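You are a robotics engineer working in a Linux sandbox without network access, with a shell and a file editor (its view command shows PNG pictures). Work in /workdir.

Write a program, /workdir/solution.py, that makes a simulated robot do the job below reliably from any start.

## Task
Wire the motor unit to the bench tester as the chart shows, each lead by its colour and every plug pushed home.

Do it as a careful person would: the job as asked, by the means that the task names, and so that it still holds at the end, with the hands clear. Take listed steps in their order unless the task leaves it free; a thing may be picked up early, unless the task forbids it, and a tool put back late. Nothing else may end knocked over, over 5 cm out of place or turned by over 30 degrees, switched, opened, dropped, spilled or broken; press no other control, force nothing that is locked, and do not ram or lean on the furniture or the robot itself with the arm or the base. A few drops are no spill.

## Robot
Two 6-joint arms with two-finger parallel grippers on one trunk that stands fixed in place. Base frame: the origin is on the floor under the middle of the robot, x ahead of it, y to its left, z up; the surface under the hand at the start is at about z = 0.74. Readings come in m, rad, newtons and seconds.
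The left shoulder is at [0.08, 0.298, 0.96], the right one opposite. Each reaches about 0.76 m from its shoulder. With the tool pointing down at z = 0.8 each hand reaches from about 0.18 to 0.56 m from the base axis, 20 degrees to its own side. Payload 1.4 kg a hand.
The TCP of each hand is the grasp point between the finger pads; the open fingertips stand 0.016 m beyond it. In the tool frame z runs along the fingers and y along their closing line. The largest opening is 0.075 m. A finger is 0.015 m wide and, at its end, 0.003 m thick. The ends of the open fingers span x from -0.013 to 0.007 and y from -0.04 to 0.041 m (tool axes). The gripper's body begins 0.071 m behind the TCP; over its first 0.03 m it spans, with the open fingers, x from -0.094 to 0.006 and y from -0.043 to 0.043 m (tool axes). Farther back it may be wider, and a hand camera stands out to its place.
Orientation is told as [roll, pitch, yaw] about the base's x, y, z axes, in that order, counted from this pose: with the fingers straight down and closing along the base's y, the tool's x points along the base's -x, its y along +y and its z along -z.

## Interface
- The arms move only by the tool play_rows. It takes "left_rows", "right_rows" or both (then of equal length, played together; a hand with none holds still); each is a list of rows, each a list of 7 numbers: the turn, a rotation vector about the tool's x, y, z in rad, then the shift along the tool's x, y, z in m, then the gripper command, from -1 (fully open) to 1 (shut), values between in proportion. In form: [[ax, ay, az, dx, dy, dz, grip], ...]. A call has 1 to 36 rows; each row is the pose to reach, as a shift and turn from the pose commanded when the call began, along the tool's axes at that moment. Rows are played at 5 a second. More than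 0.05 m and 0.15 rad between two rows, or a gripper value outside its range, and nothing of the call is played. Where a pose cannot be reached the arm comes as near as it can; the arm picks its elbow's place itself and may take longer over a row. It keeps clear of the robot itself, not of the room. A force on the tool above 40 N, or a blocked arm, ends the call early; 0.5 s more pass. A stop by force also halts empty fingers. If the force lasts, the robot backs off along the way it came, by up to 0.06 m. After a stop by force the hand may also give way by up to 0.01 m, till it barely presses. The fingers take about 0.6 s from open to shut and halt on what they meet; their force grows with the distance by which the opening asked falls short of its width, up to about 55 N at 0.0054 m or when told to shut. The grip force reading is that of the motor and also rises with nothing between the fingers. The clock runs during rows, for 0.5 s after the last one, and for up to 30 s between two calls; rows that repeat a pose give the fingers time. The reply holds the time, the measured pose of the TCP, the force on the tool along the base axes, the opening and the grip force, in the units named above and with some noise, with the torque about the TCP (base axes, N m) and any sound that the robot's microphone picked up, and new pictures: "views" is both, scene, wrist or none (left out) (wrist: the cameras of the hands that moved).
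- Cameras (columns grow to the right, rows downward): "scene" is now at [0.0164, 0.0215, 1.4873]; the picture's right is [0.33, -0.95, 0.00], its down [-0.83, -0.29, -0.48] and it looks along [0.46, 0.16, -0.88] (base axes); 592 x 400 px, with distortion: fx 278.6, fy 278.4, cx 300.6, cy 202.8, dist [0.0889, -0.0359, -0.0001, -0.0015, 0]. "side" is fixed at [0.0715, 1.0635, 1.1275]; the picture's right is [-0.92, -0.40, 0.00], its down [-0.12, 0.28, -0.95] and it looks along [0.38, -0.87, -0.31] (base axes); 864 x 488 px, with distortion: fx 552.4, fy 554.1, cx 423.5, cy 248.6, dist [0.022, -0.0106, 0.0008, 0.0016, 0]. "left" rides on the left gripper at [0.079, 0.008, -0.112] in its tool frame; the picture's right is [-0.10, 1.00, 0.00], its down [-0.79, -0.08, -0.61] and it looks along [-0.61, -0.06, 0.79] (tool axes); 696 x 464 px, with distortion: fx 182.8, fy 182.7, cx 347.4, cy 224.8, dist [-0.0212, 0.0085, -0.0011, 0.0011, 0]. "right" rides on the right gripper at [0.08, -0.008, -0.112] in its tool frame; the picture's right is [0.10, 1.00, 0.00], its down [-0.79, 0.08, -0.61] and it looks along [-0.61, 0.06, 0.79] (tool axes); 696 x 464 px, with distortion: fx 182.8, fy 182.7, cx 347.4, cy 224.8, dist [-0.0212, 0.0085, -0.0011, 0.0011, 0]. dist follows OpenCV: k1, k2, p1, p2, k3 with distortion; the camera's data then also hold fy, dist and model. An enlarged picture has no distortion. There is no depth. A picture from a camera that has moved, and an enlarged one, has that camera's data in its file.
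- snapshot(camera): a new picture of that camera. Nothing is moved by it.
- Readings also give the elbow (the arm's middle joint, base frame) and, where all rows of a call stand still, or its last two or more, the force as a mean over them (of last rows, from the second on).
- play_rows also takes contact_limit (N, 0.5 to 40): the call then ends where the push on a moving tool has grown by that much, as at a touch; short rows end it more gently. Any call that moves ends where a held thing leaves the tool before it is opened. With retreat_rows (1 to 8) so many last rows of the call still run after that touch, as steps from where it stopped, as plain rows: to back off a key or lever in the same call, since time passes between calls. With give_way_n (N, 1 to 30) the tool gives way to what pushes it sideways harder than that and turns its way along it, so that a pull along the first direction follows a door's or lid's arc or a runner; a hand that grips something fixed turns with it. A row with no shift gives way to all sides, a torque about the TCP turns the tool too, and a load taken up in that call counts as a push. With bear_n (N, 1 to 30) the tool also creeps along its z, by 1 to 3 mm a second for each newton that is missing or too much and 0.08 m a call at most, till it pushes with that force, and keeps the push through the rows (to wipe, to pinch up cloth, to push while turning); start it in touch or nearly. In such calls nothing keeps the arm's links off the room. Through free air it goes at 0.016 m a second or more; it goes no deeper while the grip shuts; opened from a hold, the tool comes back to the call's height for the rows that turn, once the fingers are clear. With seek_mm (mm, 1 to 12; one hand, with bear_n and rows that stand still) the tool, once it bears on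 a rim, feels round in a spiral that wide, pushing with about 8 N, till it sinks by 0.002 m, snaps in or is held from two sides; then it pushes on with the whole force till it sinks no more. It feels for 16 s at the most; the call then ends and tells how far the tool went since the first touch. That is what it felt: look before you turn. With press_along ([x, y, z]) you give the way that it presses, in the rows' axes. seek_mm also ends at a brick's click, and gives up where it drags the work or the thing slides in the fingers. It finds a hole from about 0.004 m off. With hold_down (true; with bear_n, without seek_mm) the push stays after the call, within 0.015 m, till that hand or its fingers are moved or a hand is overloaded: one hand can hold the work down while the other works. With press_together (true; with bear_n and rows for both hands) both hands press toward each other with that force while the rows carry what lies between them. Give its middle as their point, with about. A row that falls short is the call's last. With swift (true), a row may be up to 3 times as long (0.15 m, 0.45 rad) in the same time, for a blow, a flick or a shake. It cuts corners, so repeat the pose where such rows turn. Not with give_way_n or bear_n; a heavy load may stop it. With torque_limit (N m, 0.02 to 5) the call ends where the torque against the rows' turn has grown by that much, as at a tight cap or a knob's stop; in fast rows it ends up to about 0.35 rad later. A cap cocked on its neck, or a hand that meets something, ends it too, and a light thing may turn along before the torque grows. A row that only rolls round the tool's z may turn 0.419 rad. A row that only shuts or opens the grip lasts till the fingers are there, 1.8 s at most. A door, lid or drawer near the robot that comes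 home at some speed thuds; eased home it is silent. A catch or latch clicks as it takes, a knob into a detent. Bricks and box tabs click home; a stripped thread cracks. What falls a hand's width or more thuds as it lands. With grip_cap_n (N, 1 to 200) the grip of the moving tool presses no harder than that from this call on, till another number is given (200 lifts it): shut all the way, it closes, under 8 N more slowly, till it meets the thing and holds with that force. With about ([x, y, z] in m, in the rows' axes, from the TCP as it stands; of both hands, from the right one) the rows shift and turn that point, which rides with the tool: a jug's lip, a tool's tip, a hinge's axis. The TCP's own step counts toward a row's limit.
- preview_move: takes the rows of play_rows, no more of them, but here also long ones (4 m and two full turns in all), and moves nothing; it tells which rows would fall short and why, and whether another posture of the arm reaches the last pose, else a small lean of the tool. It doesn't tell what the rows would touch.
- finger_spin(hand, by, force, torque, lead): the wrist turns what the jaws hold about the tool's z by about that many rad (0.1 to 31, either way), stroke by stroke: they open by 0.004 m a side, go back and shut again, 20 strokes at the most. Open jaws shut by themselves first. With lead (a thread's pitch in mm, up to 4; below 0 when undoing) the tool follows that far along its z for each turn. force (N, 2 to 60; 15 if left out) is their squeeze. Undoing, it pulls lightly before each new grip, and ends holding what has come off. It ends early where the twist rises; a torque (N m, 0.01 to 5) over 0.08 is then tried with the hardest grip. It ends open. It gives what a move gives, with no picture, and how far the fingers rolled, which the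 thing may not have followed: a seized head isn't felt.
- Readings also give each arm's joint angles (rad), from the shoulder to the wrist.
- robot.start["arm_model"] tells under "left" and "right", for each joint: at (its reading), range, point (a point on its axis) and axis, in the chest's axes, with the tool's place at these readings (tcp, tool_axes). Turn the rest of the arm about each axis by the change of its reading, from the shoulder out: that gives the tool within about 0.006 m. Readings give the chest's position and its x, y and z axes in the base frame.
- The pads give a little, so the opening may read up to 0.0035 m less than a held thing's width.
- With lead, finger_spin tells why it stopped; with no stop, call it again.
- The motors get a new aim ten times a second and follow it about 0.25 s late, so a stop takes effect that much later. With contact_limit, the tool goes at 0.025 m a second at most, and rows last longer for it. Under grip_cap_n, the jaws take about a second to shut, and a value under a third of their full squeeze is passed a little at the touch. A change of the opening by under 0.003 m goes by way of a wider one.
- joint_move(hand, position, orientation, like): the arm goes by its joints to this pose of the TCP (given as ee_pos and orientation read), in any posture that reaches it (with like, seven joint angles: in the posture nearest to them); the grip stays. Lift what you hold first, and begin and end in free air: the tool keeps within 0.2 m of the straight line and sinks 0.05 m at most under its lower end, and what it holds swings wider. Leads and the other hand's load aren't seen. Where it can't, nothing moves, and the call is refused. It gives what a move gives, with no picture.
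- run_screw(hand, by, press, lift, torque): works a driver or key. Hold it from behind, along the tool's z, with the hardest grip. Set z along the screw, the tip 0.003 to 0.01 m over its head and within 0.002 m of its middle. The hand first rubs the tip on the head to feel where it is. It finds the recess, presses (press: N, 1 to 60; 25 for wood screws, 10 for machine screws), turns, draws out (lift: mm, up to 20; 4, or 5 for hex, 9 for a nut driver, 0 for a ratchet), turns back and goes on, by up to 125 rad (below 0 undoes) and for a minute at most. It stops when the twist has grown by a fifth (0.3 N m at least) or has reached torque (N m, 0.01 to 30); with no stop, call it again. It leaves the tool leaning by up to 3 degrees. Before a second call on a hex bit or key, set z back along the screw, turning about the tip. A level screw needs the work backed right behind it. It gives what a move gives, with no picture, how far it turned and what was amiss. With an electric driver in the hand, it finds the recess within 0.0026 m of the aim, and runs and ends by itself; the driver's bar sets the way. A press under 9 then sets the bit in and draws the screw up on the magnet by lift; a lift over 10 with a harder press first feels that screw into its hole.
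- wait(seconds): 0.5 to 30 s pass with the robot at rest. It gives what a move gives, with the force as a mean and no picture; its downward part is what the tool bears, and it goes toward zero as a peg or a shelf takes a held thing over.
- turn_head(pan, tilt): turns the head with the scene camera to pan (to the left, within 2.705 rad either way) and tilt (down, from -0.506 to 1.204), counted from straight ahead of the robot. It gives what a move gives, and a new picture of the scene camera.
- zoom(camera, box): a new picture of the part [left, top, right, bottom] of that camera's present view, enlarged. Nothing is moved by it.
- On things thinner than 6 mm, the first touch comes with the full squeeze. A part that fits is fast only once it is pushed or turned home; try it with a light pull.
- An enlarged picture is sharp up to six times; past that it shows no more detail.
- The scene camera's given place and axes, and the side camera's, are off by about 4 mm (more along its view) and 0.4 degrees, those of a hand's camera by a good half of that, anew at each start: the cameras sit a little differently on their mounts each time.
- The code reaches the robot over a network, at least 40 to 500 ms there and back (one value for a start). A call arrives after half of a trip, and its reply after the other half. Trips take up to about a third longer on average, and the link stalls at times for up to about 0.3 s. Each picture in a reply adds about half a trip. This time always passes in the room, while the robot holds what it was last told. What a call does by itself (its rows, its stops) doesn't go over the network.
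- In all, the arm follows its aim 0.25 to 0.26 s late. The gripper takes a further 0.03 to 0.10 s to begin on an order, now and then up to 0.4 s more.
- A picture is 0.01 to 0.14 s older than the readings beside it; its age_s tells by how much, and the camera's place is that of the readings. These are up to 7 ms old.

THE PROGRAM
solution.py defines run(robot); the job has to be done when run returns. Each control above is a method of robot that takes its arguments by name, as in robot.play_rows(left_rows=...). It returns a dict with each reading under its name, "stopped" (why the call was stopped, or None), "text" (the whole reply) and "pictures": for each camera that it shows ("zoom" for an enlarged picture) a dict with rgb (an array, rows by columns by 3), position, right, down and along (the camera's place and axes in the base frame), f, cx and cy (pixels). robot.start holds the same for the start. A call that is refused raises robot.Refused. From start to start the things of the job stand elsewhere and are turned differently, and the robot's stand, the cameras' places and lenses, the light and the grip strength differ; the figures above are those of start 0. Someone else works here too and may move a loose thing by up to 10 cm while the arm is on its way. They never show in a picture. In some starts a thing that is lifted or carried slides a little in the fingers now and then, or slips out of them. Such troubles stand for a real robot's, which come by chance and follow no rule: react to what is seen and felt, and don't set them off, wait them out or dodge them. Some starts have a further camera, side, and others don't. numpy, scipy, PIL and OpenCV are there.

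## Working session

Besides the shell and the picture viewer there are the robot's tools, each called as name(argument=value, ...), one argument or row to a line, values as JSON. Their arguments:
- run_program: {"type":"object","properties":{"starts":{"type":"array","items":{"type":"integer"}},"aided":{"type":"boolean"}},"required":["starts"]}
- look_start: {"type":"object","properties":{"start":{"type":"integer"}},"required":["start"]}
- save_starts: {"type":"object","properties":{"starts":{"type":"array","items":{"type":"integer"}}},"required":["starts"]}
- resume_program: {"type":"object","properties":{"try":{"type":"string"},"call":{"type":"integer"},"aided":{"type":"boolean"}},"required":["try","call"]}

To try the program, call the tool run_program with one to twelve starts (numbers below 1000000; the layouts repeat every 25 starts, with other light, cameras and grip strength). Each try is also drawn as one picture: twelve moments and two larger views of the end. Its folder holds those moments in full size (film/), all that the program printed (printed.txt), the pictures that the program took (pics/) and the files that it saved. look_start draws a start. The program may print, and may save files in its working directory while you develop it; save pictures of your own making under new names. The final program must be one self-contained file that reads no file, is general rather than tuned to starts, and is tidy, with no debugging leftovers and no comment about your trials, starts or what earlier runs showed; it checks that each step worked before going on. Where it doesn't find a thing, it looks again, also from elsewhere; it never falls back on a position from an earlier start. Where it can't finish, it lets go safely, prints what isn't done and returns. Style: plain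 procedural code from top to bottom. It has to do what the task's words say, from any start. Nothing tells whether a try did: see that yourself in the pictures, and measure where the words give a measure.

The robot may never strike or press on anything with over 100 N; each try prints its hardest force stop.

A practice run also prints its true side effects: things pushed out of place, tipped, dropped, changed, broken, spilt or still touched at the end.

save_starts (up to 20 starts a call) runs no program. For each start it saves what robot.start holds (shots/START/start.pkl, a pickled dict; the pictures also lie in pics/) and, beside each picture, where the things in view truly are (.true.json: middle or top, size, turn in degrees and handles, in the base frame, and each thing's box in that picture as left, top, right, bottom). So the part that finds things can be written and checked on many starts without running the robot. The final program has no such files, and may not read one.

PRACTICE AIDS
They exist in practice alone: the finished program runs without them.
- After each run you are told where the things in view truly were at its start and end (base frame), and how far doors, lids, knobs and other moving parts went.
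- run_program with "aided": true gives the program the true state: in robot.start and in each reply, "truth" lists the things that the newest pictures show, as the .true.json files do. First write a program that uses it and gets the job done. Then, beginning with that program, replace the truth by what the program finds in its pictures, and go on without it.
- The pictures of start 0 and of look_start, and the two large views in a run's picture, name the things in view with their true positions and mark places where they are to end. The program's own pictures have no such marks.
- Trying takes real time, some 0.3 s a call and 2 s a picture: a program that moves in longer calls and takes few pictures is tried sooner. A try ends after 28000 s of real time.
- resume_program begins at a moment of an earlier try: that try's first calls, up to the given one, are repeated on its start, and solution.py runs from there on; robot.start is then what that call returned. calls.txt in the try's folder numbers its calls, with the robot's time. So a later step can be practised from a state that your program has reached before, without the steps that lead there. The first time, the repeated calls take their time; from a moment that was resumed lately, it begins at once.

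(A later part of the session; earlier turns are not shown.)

```bash
cd /workdir && cat src/f_task.py
```

```text
# ---------------------------------------------------------------- taking a plug

def block_distance(points, low, high):
    return np.linalg.norm(np.maximum(np.maximum(low - points, points - high), 0), axis=1).min()


def box_distance(box, points, face=None):
    origin, axes = face or box['face']
    return block_distance((points - origin) @ axes, np.array([0, -BOX_HALF_WIDTH, -0.1]),
                          np.array([BOX_DEPTH, BOX_HALF_WIDTH, TABLE_Z + box['height'] - SOCKET_Z]))


def clearance(bot, place, axes):
    """How far a hand at that pose stays from the boxes and from the plugs that are in."""
    points = place + HAND_POINTS @ axes.T
    gaps = [box_distance(box, points) for box in bot['boxes'].values()]
    for job in bot['jobs']:
        if job['state'] != 'out':
            face = job['box']['face']
            gaps.append(block_distance((points - socket_place(face, job['socket'])) @ face[1],
                                       np.array([-0.04, -0.008, -0.008]), np.array([0, 0.008, 0.008])))
    return min(gaps)


def grasp_pose(plug, grasp, above=0.0):
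    """The hand's pose with the fingertips beside the plug or its cable, just clear of the table."""
    (centre, axis), (twist, tilt, lean, along, aside) = plug, grasp
    yaw, tilt = heading(axis) + twist, tilt + np.clip(np.arcsin(axis[2]), -0.5, 0.07) * np.cos(twist)
    rise = FINGER_REACH * np.cos(tilt) + max(0.006 * np.sin(tilt), -0.012 * np.sin(tilt)) - PLUG_RADIUS + 0.0007
    back, leant = FINGER_REACH * np.sin(tilt) + 0.27 * tilt * above, turn(lean * direction(yaw))
    place = centre + turn(heading(axis) * UP) @ [along, aside, above] - back * direction(yaw)
    return place + (rise + 0.008 * abs(lean)) * leant @ UP, leant @ tool_axes(0, -tilt, yaw)


def barrel_grasps(pic, plug, turns):
    """Grasps on the barrel. Beside another lead they are set off, so that a finger comes down between the two."""
    left = frame_along(plug[1])[:, 1]
    aside = min((0.0, 0.008, -0.008), key=lambda off: clutter(pic, (plug[0] + off * left, plug[1])) + 3 * abs(off))
    return [(*each, 0.001, aside) for each in turns]


def clear_grasps(bot, plug, grasps):
    """The grasps that don't point backward and keep the hand off the boxes, those with room to spare first."""
    grasps = [grasp for grasp in grasps if np.cos(heading(plug[1]) + grasp[0]) > -0.6]
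    gaps = [min(clearance(bot, *grasp_pose(plug, grasp, above)) for above in (0.0, 0.03, 0.06)) for grasp in grasps]
    if DEBUG and min(gaps, default=1) < 0.015: print('  gaps', np.sort(np.array(gaps) * 1000).round()[::-1][:12])
    return [grasp for gap, grasp in sorted(zip(gaps, grasps), key=lambda each: each[0] < 0.012) if gap > 0.006]


def can_reach(bot, hand, plug, grasp):
    """Whether the hand can go down to the plug in that grasp, with some turn and shift to spare."""
    way = [grasp_pose(plug, grasp, OVER_BOXES)]
    for twist, outward in product((0.05, -0.05), (0.006, -0.006)):
        moved = plug[0] + outward * direction(heading(plug[0] - [0, 0.3 * SIDE[hand], 0])), turn(twist * UP) @ plug[1]
        way += [steer(bot, hand, *grasp_pose(moved, grasp, above)) for above in (0.075, 0.0, 0.075)]
    return in_reach(bot, hand, way)


def hover(bot, hand, colour, plug, grasp):
    """Bring the open hand over the plug or stretch of cable. Gives it as the hand camera sees it, or None."""
    bot['grip'][hand], high = OPEN, grasp_pose(plug, grasp, OVER_BOXES)
    travel(bot, hand, [high], 0.04)
    if np.linalg.norm(pose(bot, hand)[0] - high[0]) > 0.07 or not travel(bot, hand, [grasp_pose(plug, grasp, 0.075)]):
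        return None
    pic = look(bot, hand, plug[0], 0.2)
    if grasp in CABLE_GRASPS:
        stretches = [(centre, plug[1]) for centre, _ in lying_cable(pic, colour, plug[0], 0.04)]
        if DEBUG: print('  hover cable', [((each[0] - plug[0]) * 1000).round()[:2] for each in stretches])
        return min(stretches, key=lambda each: np.linalg.norm(each[0] - plug[0]), default=None)
    # The wrist's unknown bend makes the bench seem higher or lower, and a bent cable can hold the plug nose down.
    for height in plug[0][2] + np.array([0, 0.015, -0.015, 0.03]):
        rise = (height - TABLE_Z - PLUG_RADIUS) * UP
        for centre, axis in lying_plugs(dict(pic, position=pic['position'] - rise), colour, 0.012, [0.0, -0.35]):
            if DEBUG: print('  hover', ((centre + rise - plug[0]) * 1000).round(1), round(height - plug[0][2], 3))
            if np.linalg.norm(centre + rise - plug[0]) < 0.05 and np.cos(heading(axis) - heading(plug[1])) > 0.94:
                return centre + rise, axis
    if DEBUG: print('  hover []')
    return None


def approach(bot, hand, colour, plug, grasps):
    """Hover in the first grasp that is in reach of the plug, also where the hand camera then sees it.
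    Gives that grasp, None if there is none, and what hover gives."""
    for grasp in clear_grasps(bot, plug, grasps):
        if can_reach(bot, hand, plug, grasp):
            if DEBUG: print('  grasp is', hand, np.round(grasp, 3))
            plug = hover(bot, hand, colour, plug, grasp)
            if plug is None or can_reach(bot, hand, plug, grasp):
                return grasp, plug
    return None, None


def holds_cable(bot, hand, colour):
    """Whether the shut fingers have a cable between them, and none of another colour."""
    place, axes = pose(bot, hand)
    slit = place + np.linspace(FINGERTIP[0], [0.0055, 0, -0.025], 60) @ axes.T
    pic = with_others(look(bot, hand, slit[20], 0.08), colour)
    wrong = sample(cv2.dilate(pic['others'], np.ones((1, 15))), project(pic, slit[None])).sum()
    if DEBUG: print('  pinch', bot['now'][hand + '_force'], wrong)
    return 0.001 < bot['now'][hand + '_grip_width'] < 0.01 and wrong < 4


def take_hold(bot, hand, colour, plug, grasp):
    """From the hover, bring the fingers round the barrel or its tail by the hand camera and shut them.
    Gives the plug's centre and axis in the tool's frame, or None if it isn't held."""
    if not travel(bot, hand, [steer(bot, hand, *grasp_pose(plug, grasp, 0.022))], 0.005, contact_limit=18):
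        return None
    pic = look(bot, hand, plug[0], 0.08)
    error, free_force = fingertips_off(bot, hand, pic), bot['now'][hand + '_force'][2]
    bot['mount_error'][hand] += error @ pose(bot, hand)[1]
    if DEBUG: print('  tips', (error * 1000).round(1), (bot['mount_error'][hand] * 1000).round(1), 'aside' * (grasp[4] != 0))
    pic, plug = dict(pic, position=pic['position'] - error), (plug[0] - error, plug[1])
    stopped, leeway = False, np.array([0, grasp[4] / 2, 0])
    for heights in ((0.018, 0.0), (0.0,), (0.0,), ()):
        *seen, fit = refit_plug(pic, colour, *plug, [0.005, 0.005, 0.005, 0.15, 0.06])
        centre, axis = plug = seen if fit > 0.35 else plug
        place, axes = pose(bot, hand)
        off = np.abs((grasp_pose(plug, grasp)[0] - place) @ frame_along(axis) - leeway) - np.abs(leeway)
        touching = stopped or bot['now'][hand + '_force'][2] > free_force + 4
        if DEBUG: print('  grasp', ((grasp_pose(plug, grasp)[0] - place) @ frame_along(axis) * 1000).round(1), np.degrees([heading(axis), np.arcsin(axis[2])]).round(1), 'fit', round(fit, 2), 'F', bot['now'][hand + '_force'])
        if fit <= 0.35 or touching or not heights or np.all(off < [0.004, 0.004, 0.0015]):
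            break
        way_down = [steer(bot, hand, *grasp_pose(plug, grasp, above)) for above in heights]
        stopped = not travel(bot, hand, way_down, 0.003, contact_limit=14)
        pic = look(bot, hand, plug[0], 0.08)
    if np.any(off > [0.008, 0.007, 0.005]):
        return None
    set_grip(bot, hand, SHUT)
    # The pads bring the plug into the plane between them.
    held = {'hand': hand, 'centre': (centre - place) @ axes * [1, 0, 1], 'axis': unit(axis @ axes * [1, 0, 1])}
    is_held = holds_cable(bot, hand, colour) if grasp in TAIL_GRASPS else holds_barrel(bot, hand)
    return held if is_held else None


def pinch_cable(bot, hand, colour, stretch, grasp):
    """From the hover, set the fingertips on the table on both sides of the cable and shut them.
    Gives the hold as take_hold does, or None."""
    for above in (0.022, 0.012):
        travel(bot, hand, [steer(bot, hand, *grasp_pose(stretch, grasp, above))], 0.005, contact_limit=18)
    rows = [[0.0] * 6 + [OPEN]] * 10 + [[0.0] * 6 + [SHUT]] * 5
    order(bot, 'play_rows', **{hand + '_rows': rows}, bear_n=3, press_along=(-UP @ pose(bot, hand)[1]).tolist())
    bot['aim'][hand], bot['grip'][hand] = pose(bot, hand), SHUT
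    return {'hand': hand} if holds_cable(bot, hand, colour) else None


def let_go(bot, hand):
    set_grip(bot, hand, EASED)
    travel(bot, hand, [raised(bot, hand, 0.03)], 0.01)


def way_to_lay(bot, held, place, axes):
    """The poses that lift the held plug clear and lay it on the table with the hand at that pose.
    One that hangs by its cable touches down first, and the cable is laid out behind it."""
    (now, now_axes), ahead = bot['aim'][held['hand']], axes @ held['centre'] * [1, 1, 0]
    high = max(now[2], place[2] + 0.045 + np.linalg.norm(ahead))
    return [(np.append(now[:2], high), now_axes), (np.append((place + ahead)[:2], high), axes),
            (place + 0.3 * ahead + 0.04 * UP, axes), (place + 0.003 * UP, axes)]


def put_down(bot, hand, way):
    travel(bot, hand, way[:-1])
    travel(bot, hand, way[-1:], 0.005, contact_limit=12)
    let_go(bot, hand)


def free_spots(bot, job, pic):
    """Places for a plug in front of its box, best first: bare, and with little slack in the cable."""
    side, face, other = SIDE[job['hand']], job['box']['face'], other_end(bot, job)
    anchor = other['near'] if other['held'] else socket_place(other['box']['face'], other['socket'])
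    tied = other['held'] or other['state'] != 'out'

    def cost(spot):
        span = np.linalg.norm(spot[0] - anchor)
        cramped = clearance(bot, *grasp_pose(spot, SQUARE_GRASP)) < 0.02
        return (3 * clutter(pic, spot) + cramped + bool(tied and span > LEAD_SPAN) - 0.5 * span
                + 0.5 * abs(face[0][0] - 0.1 - spot[0][0]))

    return sorted([(np.array([face[0][0] - x, face[0][1] + y * side, TABLE_Z + PLUG_RADIUS]), direction(yaw * side))
                   for x in np.arange(0.06, 0.16, 0.015) for y in np.arange(-0.1, 0.2, 0.015)
                   for yaw in (0.7, 1.0)], key=cost)


def ways_to_lift(job, plug, pic, failures):
    """The ways to lift a plug as (hand, purpose, target, grasps), best first: ready for its socket,
    or else just so that it can be moved, by its barrel or by the tail behind that."""
    ways = [(job['hand'], 'plug in', plug, barrel_grasps(pic, plug, PLUGGING_TURNS))] if failures < 2 else []
    for hand in sorted(SIDE, key=lambda hand: hand != job['hand']):
        for turns in (MOVING_TURNS, LEANING_TURNS) if failures < 3 else ():
            ways.append((hand, 'move', plug, barrel_grasps(pic, plug, turns)))
        ways += [(hand, 'move', plug, TAIL_GRASPS)] if failures < 4 else []
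    return ways


def ways_to_pull(bot, job, plug):
    """Like ways_to_lift, for the stretches of its cable that lie clear of all else, the nearest first."""
    pic = with_others(look(bot, 'scene', (plug[0] + between_boxes(bot) - [0.1, 0, 0]) / 2, 0.65), job['colour'])
    stretches = [each for each in lying_cable(pic, job['colour'], plug[0], 0.4)
                 if np.linalg.norm(each[0] - plug[0]) > 0.05 and clutter(pic, each) < 0.005
                 and all(box_distance(box, each[0][None]) > 0.06 for box in bot['boxes'].values())]
    for stretch in sorted(stretches, key=lambda each: np.linalg.norm(each[0] - plug[0]))[::2]:
        for hand in sorted(SIDE, key=lambda hand: SIDE[hand] * (plug[0] - 2 * stretch[0])[1]):
            yield hand, 'pull', stretch, CABLE_GRASPS


def pick_up(bot, job, plug, pic):
    """Make one try for the plug, in the best way that can be done and hasn't failed at this place."""
    failed = [way for place, way in job['failed'] if np.linalg.norm(place - plug[0]) < 0.01]
    busy = [each['held']['hand'] for each in bot['jobs'] if each['held']]
    lifts, pulls = ways_to_lift(job, plug, pic, len(failed)), ways_to_pull(bot, job, plug)
    for hand, purpose, target, grasps in chain(pulls, lifts) if is_covered(pic, plug) else chain(lifts, pulls):
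        if hand in busy:
            continue
        untried = [grasp for grasp in grasps if not any(
            np.allclose([*grasp, *target[0]], each, 0, [0.1] * 3 + [0.015] * 5) for each in failed)]
        if DEBUG: print('=== %.0f s' % bot['now']['time'], job['name'], job['colour'], 'try', job['tries'], {'plug in': '', 'move': 'None' + ' LEAN' * (grasps[0][2] != 0), 'pull': 'CABLE dist %.3f' % np.linalg.norm(target[0] - plug[0])}[purpose], hand, target[0])
        grasp, seen = approach(bot, hand, job['colour'], target, untried)
        if grasp is None:
            park(bot, hand)
            continue
        held = seen and (pinch_cable if purpose == 'pull' else take_hold)(bot, hand, job['colour'], seen, grasp)
        if DEBUG: print('  width', bot['now'][hand + '_grip_width'], bot['now'][hand + '_grip_force'], bot['now'][hand + '_force'], 'WRONG' * (not held))
        # A move that leaves the plug at this place has failed too.
        if not held or purpose != 'plug in':
            job['failed'].append((plug[0], [*grasp, *target[0]]))
        if held:
            job['held'] = dict(held, purpose=purpose, pic=pic)
        else:
            let_go(bot, hand)
            park(bot, hand)
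        return
    job['failed'] = []


def lay_clear(bot, job):
    """Lay a plug that is held in a makeshift way on the best free spot that the hand can reach."""
    hand, centre = job['held']['hand'], job['held']['centre']
    place, axes = bot['aim'][hand]
    now = heading(axes @ job['held']['axis'])
    for spot, part in product(free_spots(bot, job, job['held']['pic'])[::20], (1.0, 0.6, 0.0)):
        swing = np.clip((heading(spot[1]) - now + np.pi) % (2 * np.pi) - np.pi, -2, 2)
        turned = turn(part * swing * UP) @ axes
        goal = place + (spot[0] - job['near'] + (axes - turned) @ centre) * [1, 1, 0]
        way = way_to_lay(bot, job['held'], goal, turned)
        if in_reach(bot, hand, way):
            if DEBUG: print('  lay at', spot[0], np.degrees(heading(spot[1])).round(), part)
            put_down(bot, hand, way)
            job.update(near=spot[0], failed=[])
            return
    let_go(bot, hand)


def pull_out(bot, job):
    """Draw a plug over the table by its cable, if possible past the place where the hand found room."""
    hand = job['held']['hand']
    place, axes = bot['aim'][hand]
    away = (place - job['near']) * [1, 1, 0]
    for part, swing in product((1.0, 0.7, 0.4), (0.3, 0.0, 0.6, -0.4, -0.8)):
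        move = part * turn(swing * np.sign(away[1]) * UP) @ (away + 0.06 * unit(away))
        way = [(place + share * move + 0.03 * UP, axes) for share in (0.0, 0.5, 0.75, 1.0)]
        on_table = (place + move)[0] > between_boxes(bot)[0] - 0.22
        if on_table and min(clearance(bot, *each) for each in way[1:]) > 0.015 and in_reach(bot, hand, way):
            if DEBUG: print('  pull by', move, part, swing)
            travel(bot, hand, way, 0.005, contact_limit=14)
            job['near'] = job['near'] + part * away
            break
    let_go(bot, hand)


# ---------------------------------------------------------------- plugging it in

def sight(bot, job, held):
    """Look at the held plug and its socket. Updates `held` and gives the pin's tip from the
    socket's mouth, in the face's axes; None if either isn't seen."""
    hand, box = job['hand'], job['box']
    if not holds_barrel(bot, hand):
        return None
    place, axes = pose(bot, hand)
    centre, axis = place + axes @ held['centre'], axes @ held['axis']
    for span in (0.125, 0.2):
        pic = look(bot, hand, centre + 0.004 * UP, span)
        face = see_face(pic, box, box['by_hand'].get(hand, box['face']))
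        if face:
            break
    centre, axis, fit = refit_plug(pic, job['colour'], centre, axis, [0.003, 0.003, 0.003, 0.03, 0.1], True)
    if DEBUG: print('      held', ((centre - place) @ axes * 1000).round(1), np.degrees(np.arcsin(axis @ axes))[:2].round(1), 'fit', round(fit, 2), 'F', bot['now'][hand + '_force'])
    if face is None or fit < 0.36:
        return None
    box['by_hand'][hand] = face
    held.update(centre=(centre - place) @ axes, axis=axis @ axes)
    if DEBUG: print('    tip', ((centre + PIN_TIP * axis - socket_place(face, job['socket'])) @ face[1] * 1000).round(1), np.degrees(axis @ face[1])[1:].round(1))
    return (centre + PIN_TIP * axis - socket_place(face, job['socket'])) @ face[1]


def lined_up(job, held, axes, gap):
    """The hand's pose, turned least from `axes`, with the pin square to its socket and `gap` short of it."""
    face = job['box']['by_hand'].get(job['hand'], job['box']['face'])
    inward = face[1][:, 0]
    axes = turn(np.cross(axes @ held['axis'], inward)) @ axes
    return socket_place(face, job['socket']) - (gap + PIN_TIP) * inward - axes @ held['centre'], axes


def sits_well(bot, job, held):
    """Whether the plug lies so in the fingers that it can go home without the hand meeting anything."""
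    place, axes = lined_up(job, held, pose(bot, job['hand'])[1], -PIN_LENGTH)
    room = box_distance(job['box'], place + HAND_POINTS @ axes.T, job['box']['by_hand'][job['hand']])
    if DEBUG and room < 0.004: print('    room', room)
    return room > 0.001 and abs(np.arcsin(held['axis'][0]) + TILT) < 0.22 and np.linalg.norm(held['centre']) < 0.022


def line_up(bot, job, held):
    """Bring the pin's tip just short of the socket's mouth. Gives the tip as sight does, or None."""
    hand, last_gap = job['hand'], None
    for _ in range(8):
        tip = sight(bot, job, held)
        if tip is None or not sits_well(bot, job, held):
            return None
        aside = np.linalg.norm(tip[1:])
        if last_gap == 0.003 and tip[0] > -0.006 and aside < 0.0015:
            break
        last_gap = 0.003 if tip[0] > -0.02 and aside < 0.008 else 0.012
        place, axes = steer(bot, hand, *lined_up(job, held, pose(bot, hand)[1], last_gap))
        inward = job['box']['by_hand'][hand][1][:, 0]
        if aside < 0.003:
            place += 0.25 * job['box']['by_hand'][hand][1][:, 1:] @ tip[1:]
        # Coming from behind each time leaves the joints' friction as it will be in the push.
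        if not travel(bot, hand, [(place - 0.007 * inward, axes), (place, axes)], 0.005 if aside < 0.008 else 0.01):
            return None
    else:
        return sight(bot, job, held)
    return tip


def push_home(bot, job, held, tip):
    """Push the pin in, harder by stages, till it snaps home; True if it did, else the hand backs off."""
    hand = job['hand']
    inward, (start, axes) = job['box']['by_hand'][hand][1][:, 0], bot['aim'][hand]
    mouth, at_rest, bot['heard'] = start - tip[0] * inward, np.array(bot['now'][hand + '_force']), ''

    def pushing(depth, push=0 * UP):
        return leaning(bot, hand, (mouth + depth * inward, axes), push, held['centre'])

    moving = travel(bot, hand, [pushing(max(0.004, tip[0])), pushing(0.008, 5 * inward)], 0.002)
    push = 12 * inward
    for wanted in (None, 17, 20, 23):
        tip = sight(bot, job, held) if moving and 'snap' not in bot['heard'] else None
        if tip is None or tip[0] < 0.0035 or np.linalg.norm(tip[1:]) > 0.003:
            break
        if wanted:
            push = push + 0.8 * (wanted * inward + bot['now'][hand + '_force'] - at_rest)
            if DEBUG: print('    push', push.round(1))
        moving = travel(bot, hand, [pushing(0.011, push)], 0.005)
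    if DEBUG: print('    home' if bot['heard'] else '    MISS', bot['heard'], bot['now'][hand + '_force'])
    if moving and 'snap' in bot['heard']:
        # The snap comes a little short of the stop.
        more = np.clip(17 - np.linalg.norm(bot['now'][hand + '_force'] - at_rest), 0, 5)
        travel(bot, hand, [leaning(bot, hand, bot['aim'][hand], more * inward, held['centre'])], 0.005)
        if DEBUG: print('    seated', round(more, 1), bot['now'][hand + '_force'])
    travel(bot, hand, [pushing(0.0105)], 0.007)
    if 'snap' not in bot['heard']:
        travel(bot, hand, [pushing(-0.012)], 0.005)
    return 'snap' in bot['heard']


def plug_in(bot, job):
    """Take the held plug to its socket and leave it there, or else back on the table."""
    hand, held, picked = job['hand'], job['held'], bot['aim'][job['hand']]
    inward = job['box']['face'][1][:, 0]
    place, axes = lined_up(job, held, tool_axes(0, -TILT, heading(inward)), 0.022 if job['box']['by_hand'] else 0.04)
    over = place + 0.03 * UP - 0.015 * inward
    lifted = np.append(picked[0][:2], over[2])
    lifted -= max(0.0, (lifted - over) @ inward) * inward * 0.5
    if DEBUG: print('=== %.0f s' % bot['now']['time'], job['name'], job['colour'], 'try', job['tries'], 'carry')
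    if travel(bot, hand, [(picked[0] + 0.02 * UP, picked[1]), (lifted, picked[1]), (over, axes), (place, axes)]):
        for _ in range(4):
            tip = line_up(bot, job, held)
            if tip is None:
                break
            if push_home(bot, job, held, tip):
                job['state'] = 'home'
                break
    if job['state'] == 'out' and holds_barrel(bot, hand):
        place, axes = bot['aim'][hand]
        travel(bot, hand, [(place - 0.015 * inward, axes)])
        put_down(bot, hand, way_to_lay(bot, held, *picked))
    else:
        let_go(bot, hand)


def deliver(bot, job):
    if job['held']['purpose'] == 'plug in':
        plug_in(bot, job)
    elif job['held']['purpose'] == 'move':
        lay_clear(bot, job)
    else:
        pull_out(bot, job)
    park(bot, job['held']['hand'])
    job['held'] = None


def push_again(bot, job):
    """Take hold of a plug that stands proud of its socket and push it home."""
    hand = job['hand']
    plug = hover(bot, hand, job['colour'], job['seen'], SQUARE_GRASP)
    held = plug and take_hold(bot, hand, job['colour'], plug, SQUARE_GRASP)
    if held:
        tip = sight(bot, job, held)
        for _ in range(3):
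            if tip is None or push_home(bot, job, held, tip):
                break
            tip = line_up(bot, job, held)
    let_go(bot, hand)
    park(bot, hand)


# ---------------------------------------------------------------- the job

def take_next(bot, jobs, most_tries):
    """Take hold of the first of the jobs' plugs that lies free, or else of the least covered one.
    Gives its job, or None once no job is left that may still be tried."""
    while jobs := [job for job in jobs if job['state'] == 'out' and job['tries'] < most_tries]:
        found = []
        for job in jobs:
            seen = find_plug(bot, job)
            if seen is None:
                job['tries'] += 4
                continue
            found.append((clutter(seen[1], seen[0]), job, *seen))
            if DEBUG: print('found', job['name'], job['colour'], seen[0][0], np.degrees(heading(seen[0][1])).round(), 'clutter', round(found[-1][0], 3))
            if found[-1][0] < 0.02:
                break
        if found:
            _, job, plug, pic = min(found, key=lambda each: each[0])
            job['tries'] += 1
            pick_up(bot, job, plug, pic)
            if job['held']:
                return job
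    return None


def slack_given(job):
    """How far toward the lead's other end a held plug goes next."""
    way = (job['near'] - socket_place(job['box']['face'], job['socket']))[1] * SIDE[job['hand']]
    return way if job['held']['purpose'] == 'plug in' else -1.0


def wire_front_leads(bot):
    """The two leads nearest the bench's edge could slide off it, so one end is held while the
    other is moved. The end that gives the cable more slack goes first."""
    found = [job for job in bot['jobs'] if job['hand'] == 'left' and find_plug(bot, job)]
    for front in sorted(found, key=lambda job: job['near'][0])[:2]:
        while ends := [job for job in (front, other_end(bot, front)) if job['held'] or take_next(bot, [job], 4)]:
            deliver(bot, max(ends, key=slack_given))


def wire(bot):
    """Do the job. Gives what is left undone, as a list of sentences."""
    if not find_boxes(bot):
        return ['nothing is wired: the sockets of the motor unit and the tester were not both found']
    chart = find_chart(bot)
    if chart is None:
        return ['nothing is wired: the chart could not be read']
    list_jobs(bot, *chart)
    wire_front_leads(bot)
    for most_tries in (4, 8, 12):
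        for name in bot['boxes']:
            while job := take_next(bot, [job for job in bot['jobs'] if job['name'] == name], most_tries):
                deliver(bot, job)
        check_sockets(bot)
        proud = [job for job in bot['jobs'] if job['state'] == 'proud']
        for job in proud:
            push_again(bot, job)
        if proud:
            check_sockets(bot)
        if all(job['state'] == 'home' for job in bot['jobs']):
            break
    return [f"the {job['colour']} plug is not home in socket {job['socket'] + 1} from the left of the {job['name']}"
            for job in bot['jobs'] if job['state'] != 'home']


def run(robot):
    bot = begin(robot)
    try:
        for hand in SIDE:
            park(bot, hand)
        undone = wire(bot)
    except robot.Refused as refusal:
        undone = [f'the wiring is unfinished: the robot refused a call ({refusal})']
        for hand in SIDE:
            if not bot['parked'][hand]:
                let_go(bot, hand)
                park(bot, hand)
    print('\n'.join('Not done: ' + line for line in undone) or 'All four leads are wired as the chart shows.')
```

```bash
cd /workdir && cat src/a_head.py | sed -n 1,90p; cat src/e_survey.py
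```

```text
"""Wire the motor unit to the bench tester as the chart shows.

The head camera reads the chart and finds the sockets and the plugs. Each plug is picked up by
its barrel, lined up with its socket in the hand camera and pushed in until it snaps home.
Lengths are in m, angles in rad, and places in the base frame unless told otherwise.
"""
from contextlib import suppress
from itertools import chain, product

import cv2
import numpy as np
from scipy.optimize import least_squares
from scipy.spatial.transform import Rotation

UP = np.array([0.0, 0.0, 1.0])
SIDE = {'left': 1, 'right': -1}
HUES = {'red': 0, 'yellow': 44, 'green': 138, 'blue': 222}
HUE_LIMITS = {'red': (16, 0.45), 'yellow': (14, 0.54), 'green': (35, 0.34), 'blue': (25, 0.42)}
# Against the pale bench, a plug's colour fades out this many pixels short of its edge.
EDGE_INSET = 0.5

# A plug: outlines as (place along the axis from the barrel's middle, radius); the pin leads.
BARREL = [(0.014, 0.0069), (0.0134, 0.0075), (-0.0125, 0.0075), (-0.014, 0.0063)]
SLEEVE = [(-0.014, 0.0041), (-0.023, 0.0029)]
PLUG_RADIUS = 0.0075
CABLE_RADIUS = 0.0025
PIN_TIP = 0.023
PIN_LENGTH = 0.009
LEAD_SPAN = 0.68
# Where else a plug may be, as (along, across, up, pitch) from where it is expected.
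OTHER_GUESSES = [(0, 0, 0, 0.25), (0, 0, 0, -0.25), (0, 0, 0.005, 0), (0, 0, -0.005, 0), (-0.008, 0, 0, 0),
                 (0, 0.005, 0, 0), (0, -0.005, 0, 0)]

# The bench and the two boxes. A face's frame has x into the box, y to the left and z up.
TABLE_Z = 0.74
OPEN_GROUND_X = 0.35
SOCKET_Z = 0.782
SOCKET_PITCH = 0.048
SOCKET_Y = SOCKET_PITCH * np.array([1.5, 0.5, -0.5, -1.5])
RING_PROUD = 0.0004
BOX_HALF_WIDTH = 0.105
BOX_DEPTH = 0.11
BOX_HEIGHT = {'motor unit': 0.088, 'tester': 0.112}
OVER_BOXES = 0.15

# The picture kept of a face: its extent (y, y, z, z), pixel size and the half size of a patch.
FACE_SPAN = (-0.100, 0.100, -0.034, 0.040)
FACE_PIXEL = 0.0004
PATCH = 14

# The hand. It leans forward by TILT, so that a plug taken from the table lies level in it.
TILT = np.radians(43)
OPEN, EASED, SHUT = 0.18, 0.3, 1.0
FINGER_REACH = 0.016
FINGERTIP = np.array([(0.0055, 0, 0.0145), (-0.0125, 0, 0.0145), (0.0055, 0.0077, -0.0125), (0.0055, 0.0028, 0.0148)])
HAND_EDGES = [[(0.006, 0.019, 0.016), (-0.006, 0.019, 0.016), (-0.058, 0.032, -0.0385), (-0.094, 0.043, -0.049),
               (-0.094, 0.043, -0.1), (0.006, 0.043, -0.1), (0.006, 0.043, -0.055), (0.006, 0.019, 0.016)],
              [(-0.094, 0.0, -0.055), (-0.094, 0.043, -0.055), (-0.06, 0.043, -0.055), (0.006, 0.043, -0.055),
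               (0.006, 0.0, -0.055), (0.006, 0.0, -0.1), (0.006, 0.043, -0.1)],
              [(0.006, 0.015, -0.13), (0.065, 0.02, -0.095), (0.1, 0.02, -0.12)]]
HAND_POINTS = np.concatenate([np.linspace(a, b, 8) * [1, side, 1] for edge in HAND_EDGES
                              for a, b in zip(edge, edge[1:]) for side in (-1, 1)])
# A grasp: the hand's twist against the plug, its tilt, its lean to one side, and its place along and aside.
PLUGGING_TURNS = [(twist, TILT, 0.0) for twist in np.radians([0, 8, -8, 16, -16, 24, -24, 32, -32])]
MOVING_TURNS = [(twist + flip, tilt, 0.0) for twist in np.radians([0, 12, -12, 23, -23, 32, -32])
                for tilt in (0.3, 0.0, TILT, -0.3, -0.15) for flip in (0.0, np.pi)]
LEANING_TURNS = [(twist, tilt, lean) for lean in (0.25, -0.25, 0.35, -0.35) for twist, tilt, _ in MOVING_TURNS
                 if abs(tilt) < TILT]
TAIL_GRASPS = [(twist, TILT, 0.0, -0.034, 0.0) for twist in (0.0, 0.4, -0.4, 0.8, -0.8)]
CABLE_GRASPS = [(*turns, 0.0, 0.0) for turns in MOVING_TURNS]
SQUARE_GRASP = (0.0, TILT, 0.0, 0.001, 0.0)
JOINTS = [0, 1, 3, 4, 5, 6]
JOINT_STIFFNESS = np.array([250.0, 280.0, 250.0, 11.0, 11.0, 8.0])
HEAD_POSES = [(0.15, 0.95), (0.5, 0.9), (-0.25, 0.9), (0.15, 0.65)]


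# ---------------------------------------------------------------- geometry

def unit(v):
    return v / np.linalg.norm(v, axis=-1, keepdims=True)


def turn(rotvec):
    return Rotation.from_rotvec(rotvec).as_matrix()


def turn_between(start, end):
    """The rotation vector, in base axes, that takes one set of axes to another."""
    return Rotation.from_matrix(end @ start.T).as_rotvec()



# ---------------------------------------------------------------- what the head finds

def find_boxes(bot):
    """Find both rows of sockets; the dark box is the motor unit, the pale one the tester."""
    for head_pose in HEAD_POSES:
        face_head(bot, head_pose)
        for y in (0.38, -0.12, 0.13, 0.63, -0.37):
            for sockets in socket_rows(look(bot, 'scene', np.array([0.5, y, SOCKET_Z]), 0.6)):
                if any(np.linalg.norm(box['face'][0] - sockets.mean(0)) < 0.1 for box in bot['boxes'].values()):
                    continue
                pic = look(bot, 'scene', sockets.mean(0), 0.3)
                for close in socket_rows(pic)[:1]:
                    box = learn_box(pic, close)
                    name = 'motor unit' if box['shade'] < 0.75 else 'tester'
                    bot['boxes'][name] = dict(box, height=BOX_HEIGHT[name], by_hand={})
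                    if DEBUG: print(name, box['face'][0], np.degrees(heading(box['face'][1][:, 0])), box['shade'], len(box['spots']))
            if len(bot['boxes']) == 2:
                level_head(bot)
                return True
    return False


def level_head(bot):
    """Correct the head camera's height by the height at which it sees the sockets."""
    bot['mount_error']['scene'] = (between_boxes(bot)[2] - SOCKET_Z) * UP
    for box in bot['boxes'].values():
        box['face'] = box['face'][0] - bot['mount_error']['scene'], box['face'][1]


def between_boxes(bot):
    return np.mean([box['face'][0] for box in bot['boxes'].values()], 0)


def find_chart(bot):
    for head_pose in HEAD_POSES:
        face_head(bot, head_pose)
        for y, span in ((-0.05, 0.7), (-0.05, 0.45), (0.35, 0.7), (-0.45, 0.7)):
            rows = read_chart(look(bot, 'scene', between_boxes(bot) + [0.25, y, 0.11], span))
            if rows:
                return rows
    return None


def list_jobs(bot, motor_colours, tester_colours):
    """One job for each socket. Each box is filled from its inner end outward, so that no plug
    has to be carried across a cable that already hangs from it."""
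    motor_is_left = bot['boxes']['motor unit']['face'][0][1] > bot['boxes']['tester']['face'][0][1]
    for name, colours in (('motor unit', motor_colours), ('tester', tester_colours)):
        hand = 'left' if motor_is_left == (name == 'motor unit') else 'right'
        for socket in ((3, 2, 1, 0) if hand == 'left' else (0, 1, 2, 3)):
            box = bot['boxes'][name]
            bot['jobs'].append({'name': name, 'box': box, 'socket': socket, 'colour': colours[socket], 'hand': hand,
                                'state': 'out', 'held': None, 'tries': 0, 'failed': [],
                                'near': box['face'][0] + [-0.12, 0.14 * SIDE[hand], -0.035]})


def other_end(bot, job):
    return next(each for each in bot['jobs'] if each['colour'] == job['colour'] and each is not job)


def plugs_by_head(bot, pic, colour):
    """Loose plugs only: those in a socket seem to lie behind the face."""
    return [plug for plug in lying_plugs(pic, colour, 0.001, [0.0]) if plug[0][0] < between_boxes(bot)[0] + 0.12
            and all(box_distance(box, plug[0][None]) > 0.004 for box in bot['boxes'].values())]


def find_plug(bot, job):
    """The job's plug and the head picture that shows it, or None: near where it was, else anywhere."""
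    middle, side = between_boxes(bot), SIDE[job['hand']]
    other_is_in = other_end(bot, job)['state'] != 'out'
    for head_pose in HEAD_POSES[:3]:
        face_head(bot, head_pose)
        spots = [(job['near'], 0.5)] + [(middle + [-0.12, y * side, -0.035], 0.65) for y in (0.35, 0.05, 0.6, -0.3)]
        for spot, span in spots:
            pic = look(bot, 'scene', spot, span)
            plugs = [plug for plug in plugs_by_head(bot, pic, job['colour'])
                     if other_is_in or (plug[0][1] - middle[1]) * side > -0.05]
            if plugs:
                plug = max(plugs, key=lambda plug: plug[0][1] * side)
                job['near'] = plug[0]
                return plug, with_others(pic, job['colour'])
    return None


def with_others(pic, colour):
    """The picture with a mask of the leads of all other colours."""
    return dict(pic, others=sum(colour_mask(pic, other) for other in HUES if other != colour).astype(np.float32))


def clutter(pic, plug):
    """How much of the ground that the fingers need is covered by other leads."""
    ground = np.stack(np.meshgrid(np.linspace(-0.022, 0.016, 20), np.linspace(-0.02, 0.02, 21), [0.0]), -1)[:, :, 0]
    return sample(pic['others'], project(pic, plug[0] - 0.004 * UP + ground @ frame_along(plug[1]).T)).mean()


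def is_covered(pic, plug):
    """Whether another lead lies across the plug."""
    spine = plug[0] + np.linspace(-0.03, 0.014, 45)[:, None] * plug[1] + 0.004 * UP
    return sample(pic['others'], project(pic, spine[None])).sum() > 2


def check_sockets(bot):
    """Set each job to 'home', 'proud' or 'out' by what the head sees."""
    face_head(bot, HEAD_POSES[0])
    for name, box in bot['boxes'].items():
        face, inward = box['face'], box['face'][1][:, 0]
        pic = look(bot, 'scene', face[0] - 0.015 * inward, 0.3)
        for job in (job for job in bot['jobs'] if job['name'] == name):
            seat = socket_place(face, job['socket']) - (PIN_TIP - PIN_LENGTH) * inward
            centre, axis, fit = fit_plug(pic, job['colour'], seat, inward, [0.005, 0.002, 0.0003, 0.05, 0.03])
            off = (centre - seat) @ face[1]
            is_in = fit > 0.4 and abs(off[1]) < 0.003 and axis @ inward > 0.97
            job['state'] = 'out' if not is_in else 'home' if off[0] > -0.002 else 'proud'
            job['seen'] = centre, axis
            if DEBUG: print('check', name, job['colour'], job['state'], (off * 1000).round(1), round(fit, 2))
```

```bash
cd /workdir && cat src/d_move.py; cut -c1-220 runs/037_start1016/log.txt | head -90
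```

```text
# ---------------------------------------------------------------- moving and looking

def begin(robot):
    """All that is known about the robot and the job; every step is handed this."""
    start = robot.start
    bot = {'robot': robot, 'now': start, 'heard': '', 'head': None, 'views': dict(start['pictures']),
           'arms': start['arm_model'], 'aim': {}, 'grip': {}, 'mount': {}, 'mount_error': {'scene': np.zeros(3)},
           'parked': {}, 'boxes': {}, 'jobs': []}
    for hand in SIDE:
        place, axes = bot['aim'][hand] = pose(bot, hand)
        view = bot['views'][hand]
        bot['mount'][hand] = np.array([view['position'] - place, view['right'], view['down'], view['along']]) @ axes
        bot['mount_error'][hand], bot['grip'][hand], bot['parked'][hand] = np.zeros(3), OPEN, False
    return bot


def order(bot, control, **arguments):
    reply = getattr(bot['robot'], control)(**arguments)
    if 'left_ee_pos' in reply:
        bot['now'] = reply
    bot['heard'] += ''.join(line for line in reply['text'].split('\n') if line.startswith('heard'))
    return reply


def pose(bot, hand):
    return np.array(bot['now'][hand + '_ee_pos']), tool_axes(*bot['now'][hand + '_orientation'])


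def row_to(bot, hand, place, axes):
    start, start_axes = bot['aim'][hand]
    row = [*turn_between(start_axes, axes) @ start_axes, *(place - start) @ start_axes, bot['grip'][hand]]
    return [float(value) for value in row]


def travel(bot, hand, poses, step=0.02, **limits):
    """Move the hand straight from pose to pose, by `step` a row. False if it didn't get there."""
    path = [bot['aim'][hand]]
    for place, axes in poses:
        start, start_axes = path[-1]
        swing = turn_between(start_axes, axes)
        count = int(max(np.linalg.norm(place - start) / step, np.linalg.norm(swing) / min(0.14, 25 * step))) + 1
        path += [(start + part * (place - start), turn(part * swing) @ start_axes)
                 for part in np.arange(1, count + 1) / count]
    path = path[1:] + path[-1:]
    bot['parked'][hand] = False
    for first in range(0, len(path), 36):
        piece = path[first:first + 36]
        reply = order(bot, 'play_rows', **{hand + '_rows': [row_to(bot, hand, *each) for each in piece]}, **limits)
        if reply['stopped'] or 'out of reach' in reply['text']:
            bot['aim'][hand] = pose(bot, hand)
            return False
        bot['aim'][hand] = piece[-1]
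    return True


def steer(bot, hand, place, axes):
    """The aim that should bring the hand to a pose, given how far the soft joints trail now."""
    (aim, aim_axes), (now, now_axes) = bot['aim'][hand], pose(bot, hand)
    return aim + place - now, axes @ now_axes.T @ aim_axes


def set_grip(bot, hand, grip):
    bot['grip'][hand] = grip
    reply = order(bot, 'play_rows', **{hand + '_rows': [row_to(bot, hand, *bot['aim'][hand])] * 3})
    if reply['stopped']:
        bot['aim'][hand] = pose(bot, hand)


def holds_barrel(bot, hand):
    return 0.0105 < bot['now'][hand + '_grip_width'] < 0.017


def in_reach(bot, hand, poses):
    reply = order(bot, 'preview_move', **{hand + '_rows': [row_to(bot, hand, *each) for each in poses]})
    return 'short' not in reply['text']


def raised(bot, hand, rise, lean=0.2):
    """The hand's pose that much higher, on a way that leans from the boxes or from the robot."""
    place, axes = bot['aim'][hand]
    return place + [np.clip(OPEN_GROUND_X - place[0], -lean * rise, lean * rise), 0, rise], axes


def park(bot, hand):
    """Take the empty hand up and out to its side, clear of the head's view."""
    place, orientation = np.array([0.12, 0.62 * SIDE[hand], 1.05]), [0.0, -0.3, 1.3 * SIDE[hand]]
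    for lean in (0.2, 0.5, 1.0):
        if bot['parked'][hand]:
            return
        bot['grip'][hand] = OPEN
        way = [raised(bot, hand, max(0.0, 0.93 - bot['aim'][hand][0][2]), lean), (place, tool_axes(*orientation))]
        bot['parked'][hand] = travel(bot, hand, way, 0.04)
        if not bot['parked'][hand] and pose(bot, hand)[0][2] > 0.91:
            with suppress(bot['robot'].Refused):
                reply = order(bot, 'joint_move', hand=hand, position=place.tolist(), orientation=orientation)
                bot['aim'][hand], bot['parked'][hand] = pose(bot, hand), not reply['stopped']


def arm_chain(arm, angles):
    """The tool's pose and each joint's axis and pivot, in the chest's axes."""
    axes, offset, spindles, pivots = np.eye(3), np.zeros(3), [], []
    for joint in JOINTS:
        spindle, pivot = unit(np.array(arm['axis'][joint])), np.array(arm['point'][joint])
        spindles.append(axes @ spindle)
        pivots.append(axes @ pivot + offset)
        swing = turn(spindle * (angles[joint] - arm['at'][joint]))
        axes, offset = axes @ swing, offset + axes @ (pivot - swing @ pivot)
    return axes @ arm['tcp'] + offset, axes @ np.array(arm['tool_axes']).T, np.array(spindles), np.array(pivots)


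def leaning(bot, hand, aim, force, point):
    """The aim at which the soft joints press with that force at a point of the tool, and not aside."""
    angles = np.array(bot['now'][hand + '_joint angles'])
    place, axes, spindles, pivots = arm_chain(bot['arms'][hand], angles)
    angles[JOINTS] += np.cross(spindles, place + axes @ point - pivots) @ force / JOINT_STIFFNESS
    bent, bent_axes, _, _ = arm_chain(bot['arms'][hand], angles)
    return aim[0] + bent - place, bent_axes @ axes.T @ aim[1]


def face_head(bot, head_pose):
    if bot['head'] != head_pose:
        bot['views']['scene'] = order(bot, 'turn_head', pan=head_pose[0], tilt=head_pose[1])['pictures']['scene']
        bot['head'] = head_pose


def look(bot, camera, point, span):
    """An enlarged picture that shows about `span` across at the point."""
    view, axes = dict(bot['views'][camera]), np.eye(3)
    if camera in SIDE:
        place, axes = pose(bot, camera)
        offset, view['right'], view['down'], view['along'] = bot['mount'][camera] @ axes.T
        view['position'] = place + offset
    size = np.array(view['rgb'].shape[1::-1])
    half = size / 2 * np.clip(span * pixels_per_metre(view, point) / size[0], 1 / 6, 0.9)
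    middle = np.clip(project(view, point), half, size - half)
    box = [int(edge) for edge in np.concatenate([middle - half, middle + half])]
    pic = order(bot, 'zoom', camera=camera, box=box)['pictures']['zoom']
    return dict(pic, position=pic['position'] - axes @ bot['mount_error'][camera])


def fingertips_off(bot, hand, pic):
    """How far from their true place the open fingertips seem to be in the picture; zero if not seen."""
    (place, axes), opening = pose(bot, hand), bot['now'][hand + '_grip_width']
    light, tips = np.log(blur(pic['rgb'].max(2), 0.7) + 8), []
    for side in (-1, 1):
        corners = project(pic, place + (FINGERTIP + [0, opening / 2, 0]) * [1, side, 1] @ axes.T)
        half = int(0.007 * pixels_per_metre(pic, place + axes @ FINGERTIP[0]))
        drawn = np.full((2 * half + 1, 2 * half + 1), 255, np.uint8)
        cv2.fillPoly(drawn, [np.int32(16 * (corners - corners[0] + half))], 0, cv2.LINE_AA, 4)
        wedge = blur(drawn, 0.7) - blur(drawn, 6)
        tips.append(peak(cv2.matchTemplate(light - blur(light, 6), wedge, cv2.TM_CCOEFF_NORMED))[0] + half)
    sights = rays(pic, tips)
    sights /= (sights @ (sights.mean(0) @ axes * [1, 0, 1] @ axes.T))[:, None]
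    across = sights[1] - sights[0]
    if across @ axes[:, 1] <= 0.9995 * np.linalg.norm(across):
        return np.zeros(3)
    off = pic['position'] + sights.mean(0) * opening / np.linalg.norm(across) - place - axes @ FINGERTIP[0]
    return off if np.linalg.norm(off) < 0.01 else np.zeros(3)
  #4   #5 check motor unit green home [ 0.2 -0.2  0. ] 0.9
check motor unit yellow home [ 0. -0.  0.] 0.87
check motor unit blue home [ 0.3 -0.   0. ] 0.89
check motor unit red home [0.3 0.3 0. ] 0.87
  #6 check tester blue home [ 0.3 -0.   0. ] 0.91
check tester green home [0.1 0.1 0. ] 0.89
check tester red home [ 0.1 -0.1  0. ] 0.87
check tester yellow out [0. 0. 0.] 0.0
  #7 found tester yellow [ 0.4223 -0.2521  0.7475] -71.0 clutter 0.0
=== 403 s tester yellow try 1  right [ 0.4223 -0.2521  0.7475]
  gaps [0. 0. 0. 0. 0. 0. 0. 0. 0.]
=== 403 s tester yellow try 1 None right [ 0.4223 -0.2521  0.7475]
  gaps [2. 1. 0. 0. 0. 0. 0. 0. 0. 0. 0. 0.]
=== 403 s tester yellow try 1 None LEAN right [ 0.4223 -0.2521  0.7475]
  gaps [0.]
=== 403 s tester yellow try 1 None right [ 0.4223 -0.2521  0.7475]
  gaps [0. 0. 0. 0. 0.]
=== 403 s tester yellow try 1 None left [ 0.4223 -0.2521  0.7475]
  gaps [2. 1. 0. 0. 0. 0. 0. 0. 0. 0. 0. 0.]
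=== 403 s tester yellow try 1 None LEAN left [ 0.4223 -0.2521  0.7475]
  gaps [0.]
=== 403 s tester yellow try 1 None left [ 0.4223 -0.2521  0.7475]
  gaps [0. 0. 0. 0. 0.]
  #8 === 403 s tester yellow try 1 CABLE dist 0.253 left [ 0.4431 -0.0001  0.7475]
  gaps [48. 46. 44. 42. 40. 40. 38. 37. 37. 34. 29. 26.]
  grasp is left [3.142 0.75  0.    0.    0.   ]
  #12   hover cable [array([-5.,  5.]), array([-10.,  14.]), array([-15.,  23.]), array([  5., -23.]), array([  2., -10.]), array([-2., -0.]), array([-7.,  8.]), array([  5., -24.])]
  #17   pinch [0.0, 1.2, 6.1] 0.0
  width 0.0 51.5 [0.0, 1.2, 6.1] WRONG
  #21 found tester yellow [ 0.4228 -0.2568  0.7475] -75.0 clutter 0.0
=== 435 s tester yellow try 2  right [ 0.4228 -0.2568  0.7475]
  gaps [0. 0. 0. 0. 0. 0. 0. 0. 0.]
=== 435 s tester yellow try 2 None right [ 0.4228 -0.2568  0.7475]
  gaps [4. 0. 0. 0. 0. 0. 0. 0. 0. 0. 0. 0.]
=== 435 s tester yellow try 2 None LEAN right [ 0.4228 -0.2568  0.7475]
  gaps [0.]
=== 435 s tester yellow try 2 None right [ 0.4228 -0.2568  0.7475]
  gaps [0. 0. 0. 0. 0.]
=== 435 s tester yellow try 2 None left [ 0.4228 -0.2568  0.7475]
  gaps [4. 0. 0. 0. 0. 0. 0. 0. 0. 0. 0. 0.]
=== 435 s tester yellow try 2 None LEAN left [ 0.4228 -0.2568  0.7475]
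  gaps [0.]
=== 435 s tester yellow try 2 None left [ 0.4228 -0.2568  0.7475]
  gaps [0. 0. 0. 0. 0.]
  #22 === 435 s tester yellow try 2 CABLE dist 0.256 left [ 0.4399 -0.0012  0.7475]
  gaps [47. 44. 41. 39. 39. 38. 37. 33. 32. 30. 28. 25.]
  ! 23 preview_move left hand would fall short: row 1, 2, 3, 4, 5, 6, 7, 8, 9, 10, 11, 12, 13 (row 1: joint 6 at its end (1 is at the shoulder); short by 0.153 m and 0.175 rad; no clear posture reaches the last pose from
  ! 24 preview_move left hand would fall short: row 1, 2, 3, 4, 5, 6, 7, 8, 9, 10, 11, 12, 13 (row 1: joint 6 at its end (1 is at the shoulder); short by 0.177 m and 0.192 rad; no clear posture reaches the last pose from
  grasp is left [3.351 0.75  0.    0.    0.   ]
  #28   hover cable [array([-3.,  5.]), array([-8., 15.]), array([-13.,  24.]), array([  8., -21.]), array([  4., -10.]), array([-1., -0.]), array([  9., -24.])]
  #33   pinch [-6.9, 4.9, 13.3] 0.0
  width 0.0022 59.9 [-6.9, 4.9, 13.3] 
  pull by [-0.0938  0.3097  0.    ] 1.0 0.3
  #41 found tester yellow [0.4208 0.0487 0.7475] -63.0 clutter 0.0
=== 481 s tester yellow try 3  right [0.4208 0.0487 0.7475]
  gaps [91. 85. 80. 79. 60. 37. 16. 12.  3.]
  ! 42 preview_move right hand would fall short: row 1, 2, 3, 4, 5, 6, 7, 8, 9, 10, 11, 12, 13 (row 1: joint 4, 6 at its end (1 is at the shoulder); short by 0.206 m and 0.157 rad; no clear posture reaches the last pose 
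  ! 43 preview_move right hand would fall short: row 1, 2, 3, 4, 5, 6, 7, 8, 9, 10, 11, 12, 13 (row 1: joint 4, 6 at its end (1 is at the shoulder); short by 0.142 m and 0.105 rad; no clear posture reaches the last pose 
  ! 44 preview_move right hand would fall short: row 1, 2, 3, 4, 5, 6, 7, 8, 9, 10, 11, 12, 13 (row 1: joint 6 at its end (1 is at the shoulder); short by 0.268 m and 0.175 rad; no clear posture reaches the last pose fro
  ! 45 preview_move right hand would fall short: row 1, 2, 4, 8, 9, 10, 11, 13 (row 1: joint 4 at its end (1 is at the shoulder); short by 0.084 m and 0.07 rad; no clear posture reaches the last pose from here; it does w
  ! 46 preview_move right hand would fall short: row 1, 2, 3, 4, 5, 6, 7, 8, 9, 10, 11, 12, 13 (row 1: joint 4, 6 at its end (1 is at the shoulder); short by 0.305 m and 0.209 rad; no clear posture reaches the last pose 
  ! 47 preview_move right hand would fall short: row 1 (row 1: joint 4 at its end (1 is at the shoulder); short by 0.025 m and 0.017 rad; another posture of the arm reaches the last pose)
  grasp is right [0.559 0.75  0.    0.001 0.   ]
  #51   hover [6.2 1.4 3.9] 0.0
  #54   tips [-2.7  1.9 -0.6] [ 2.8  0.3 -1.8] 
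  grasp [  3.    4.2 -22.7] [-61.4   0.5] fit 0.85 F [0.0, 2.1, 1.3]
  #56   grasp [ 0.6  0.1 -0.2] [-61.3   0.4] fit 0.79 F [-0.4, 1.4, 2.3]
  width 0.0127 60.3 [0.6, 3.9, 2.2] 
=== 502 s tester yellow try 3 carry
  #59       face 42 of 53 168
      held [-6.4  0.2 18.9] [-45.2  -0.5] fit 0.62 F [-2.7, 0.2, 1.9]
    tip [-47.2  -2.    7.2] [-2.2 -0.6]
  #61       face 37 of 46 168
      held [-6.7  0.2 19.3] [-45.6  -0.5] fit 0.65 F [-3.2, 1.0, 2.1]
    tip [-9.4 -0.3  1.8] [0.3 0.9]
  #63       face 35 of 42 168
      held [-6.9  0.1 19.3] [-45.6  -0.4] fit 0.64 F [-2.6, 1.0, 1.4]
    tip [-1.8 -0.2  0.6] [-0.   0.3]
  ! 64 play_rows heard: snap
    home heard: snap [-11.5, -0.2, 5.3]
    seated 5.0 [-26.8, -0.1, 12.3]
  #70 check motor unit green home [-1.4  1.6  0. ] 0.9
check motor unit yellow home [0.1 0.  0. ] 0.87
check motor unit blue home [ 0.3 -0.   0. ] 0.89
check motor unit red home [0.3 0.3 0. ] 0.86
  #71 check tester blue home [ 0.3 -0.   0. ] 0.91
check tester green home [0.1 0.1 0. ] 0.89
check tester red home [ 0.1 -0.1  0. ] 0.86
check tester yellow home [ 0.4 -0.4  0. ] 0.88
All four leads are wired as the chart shows.
```

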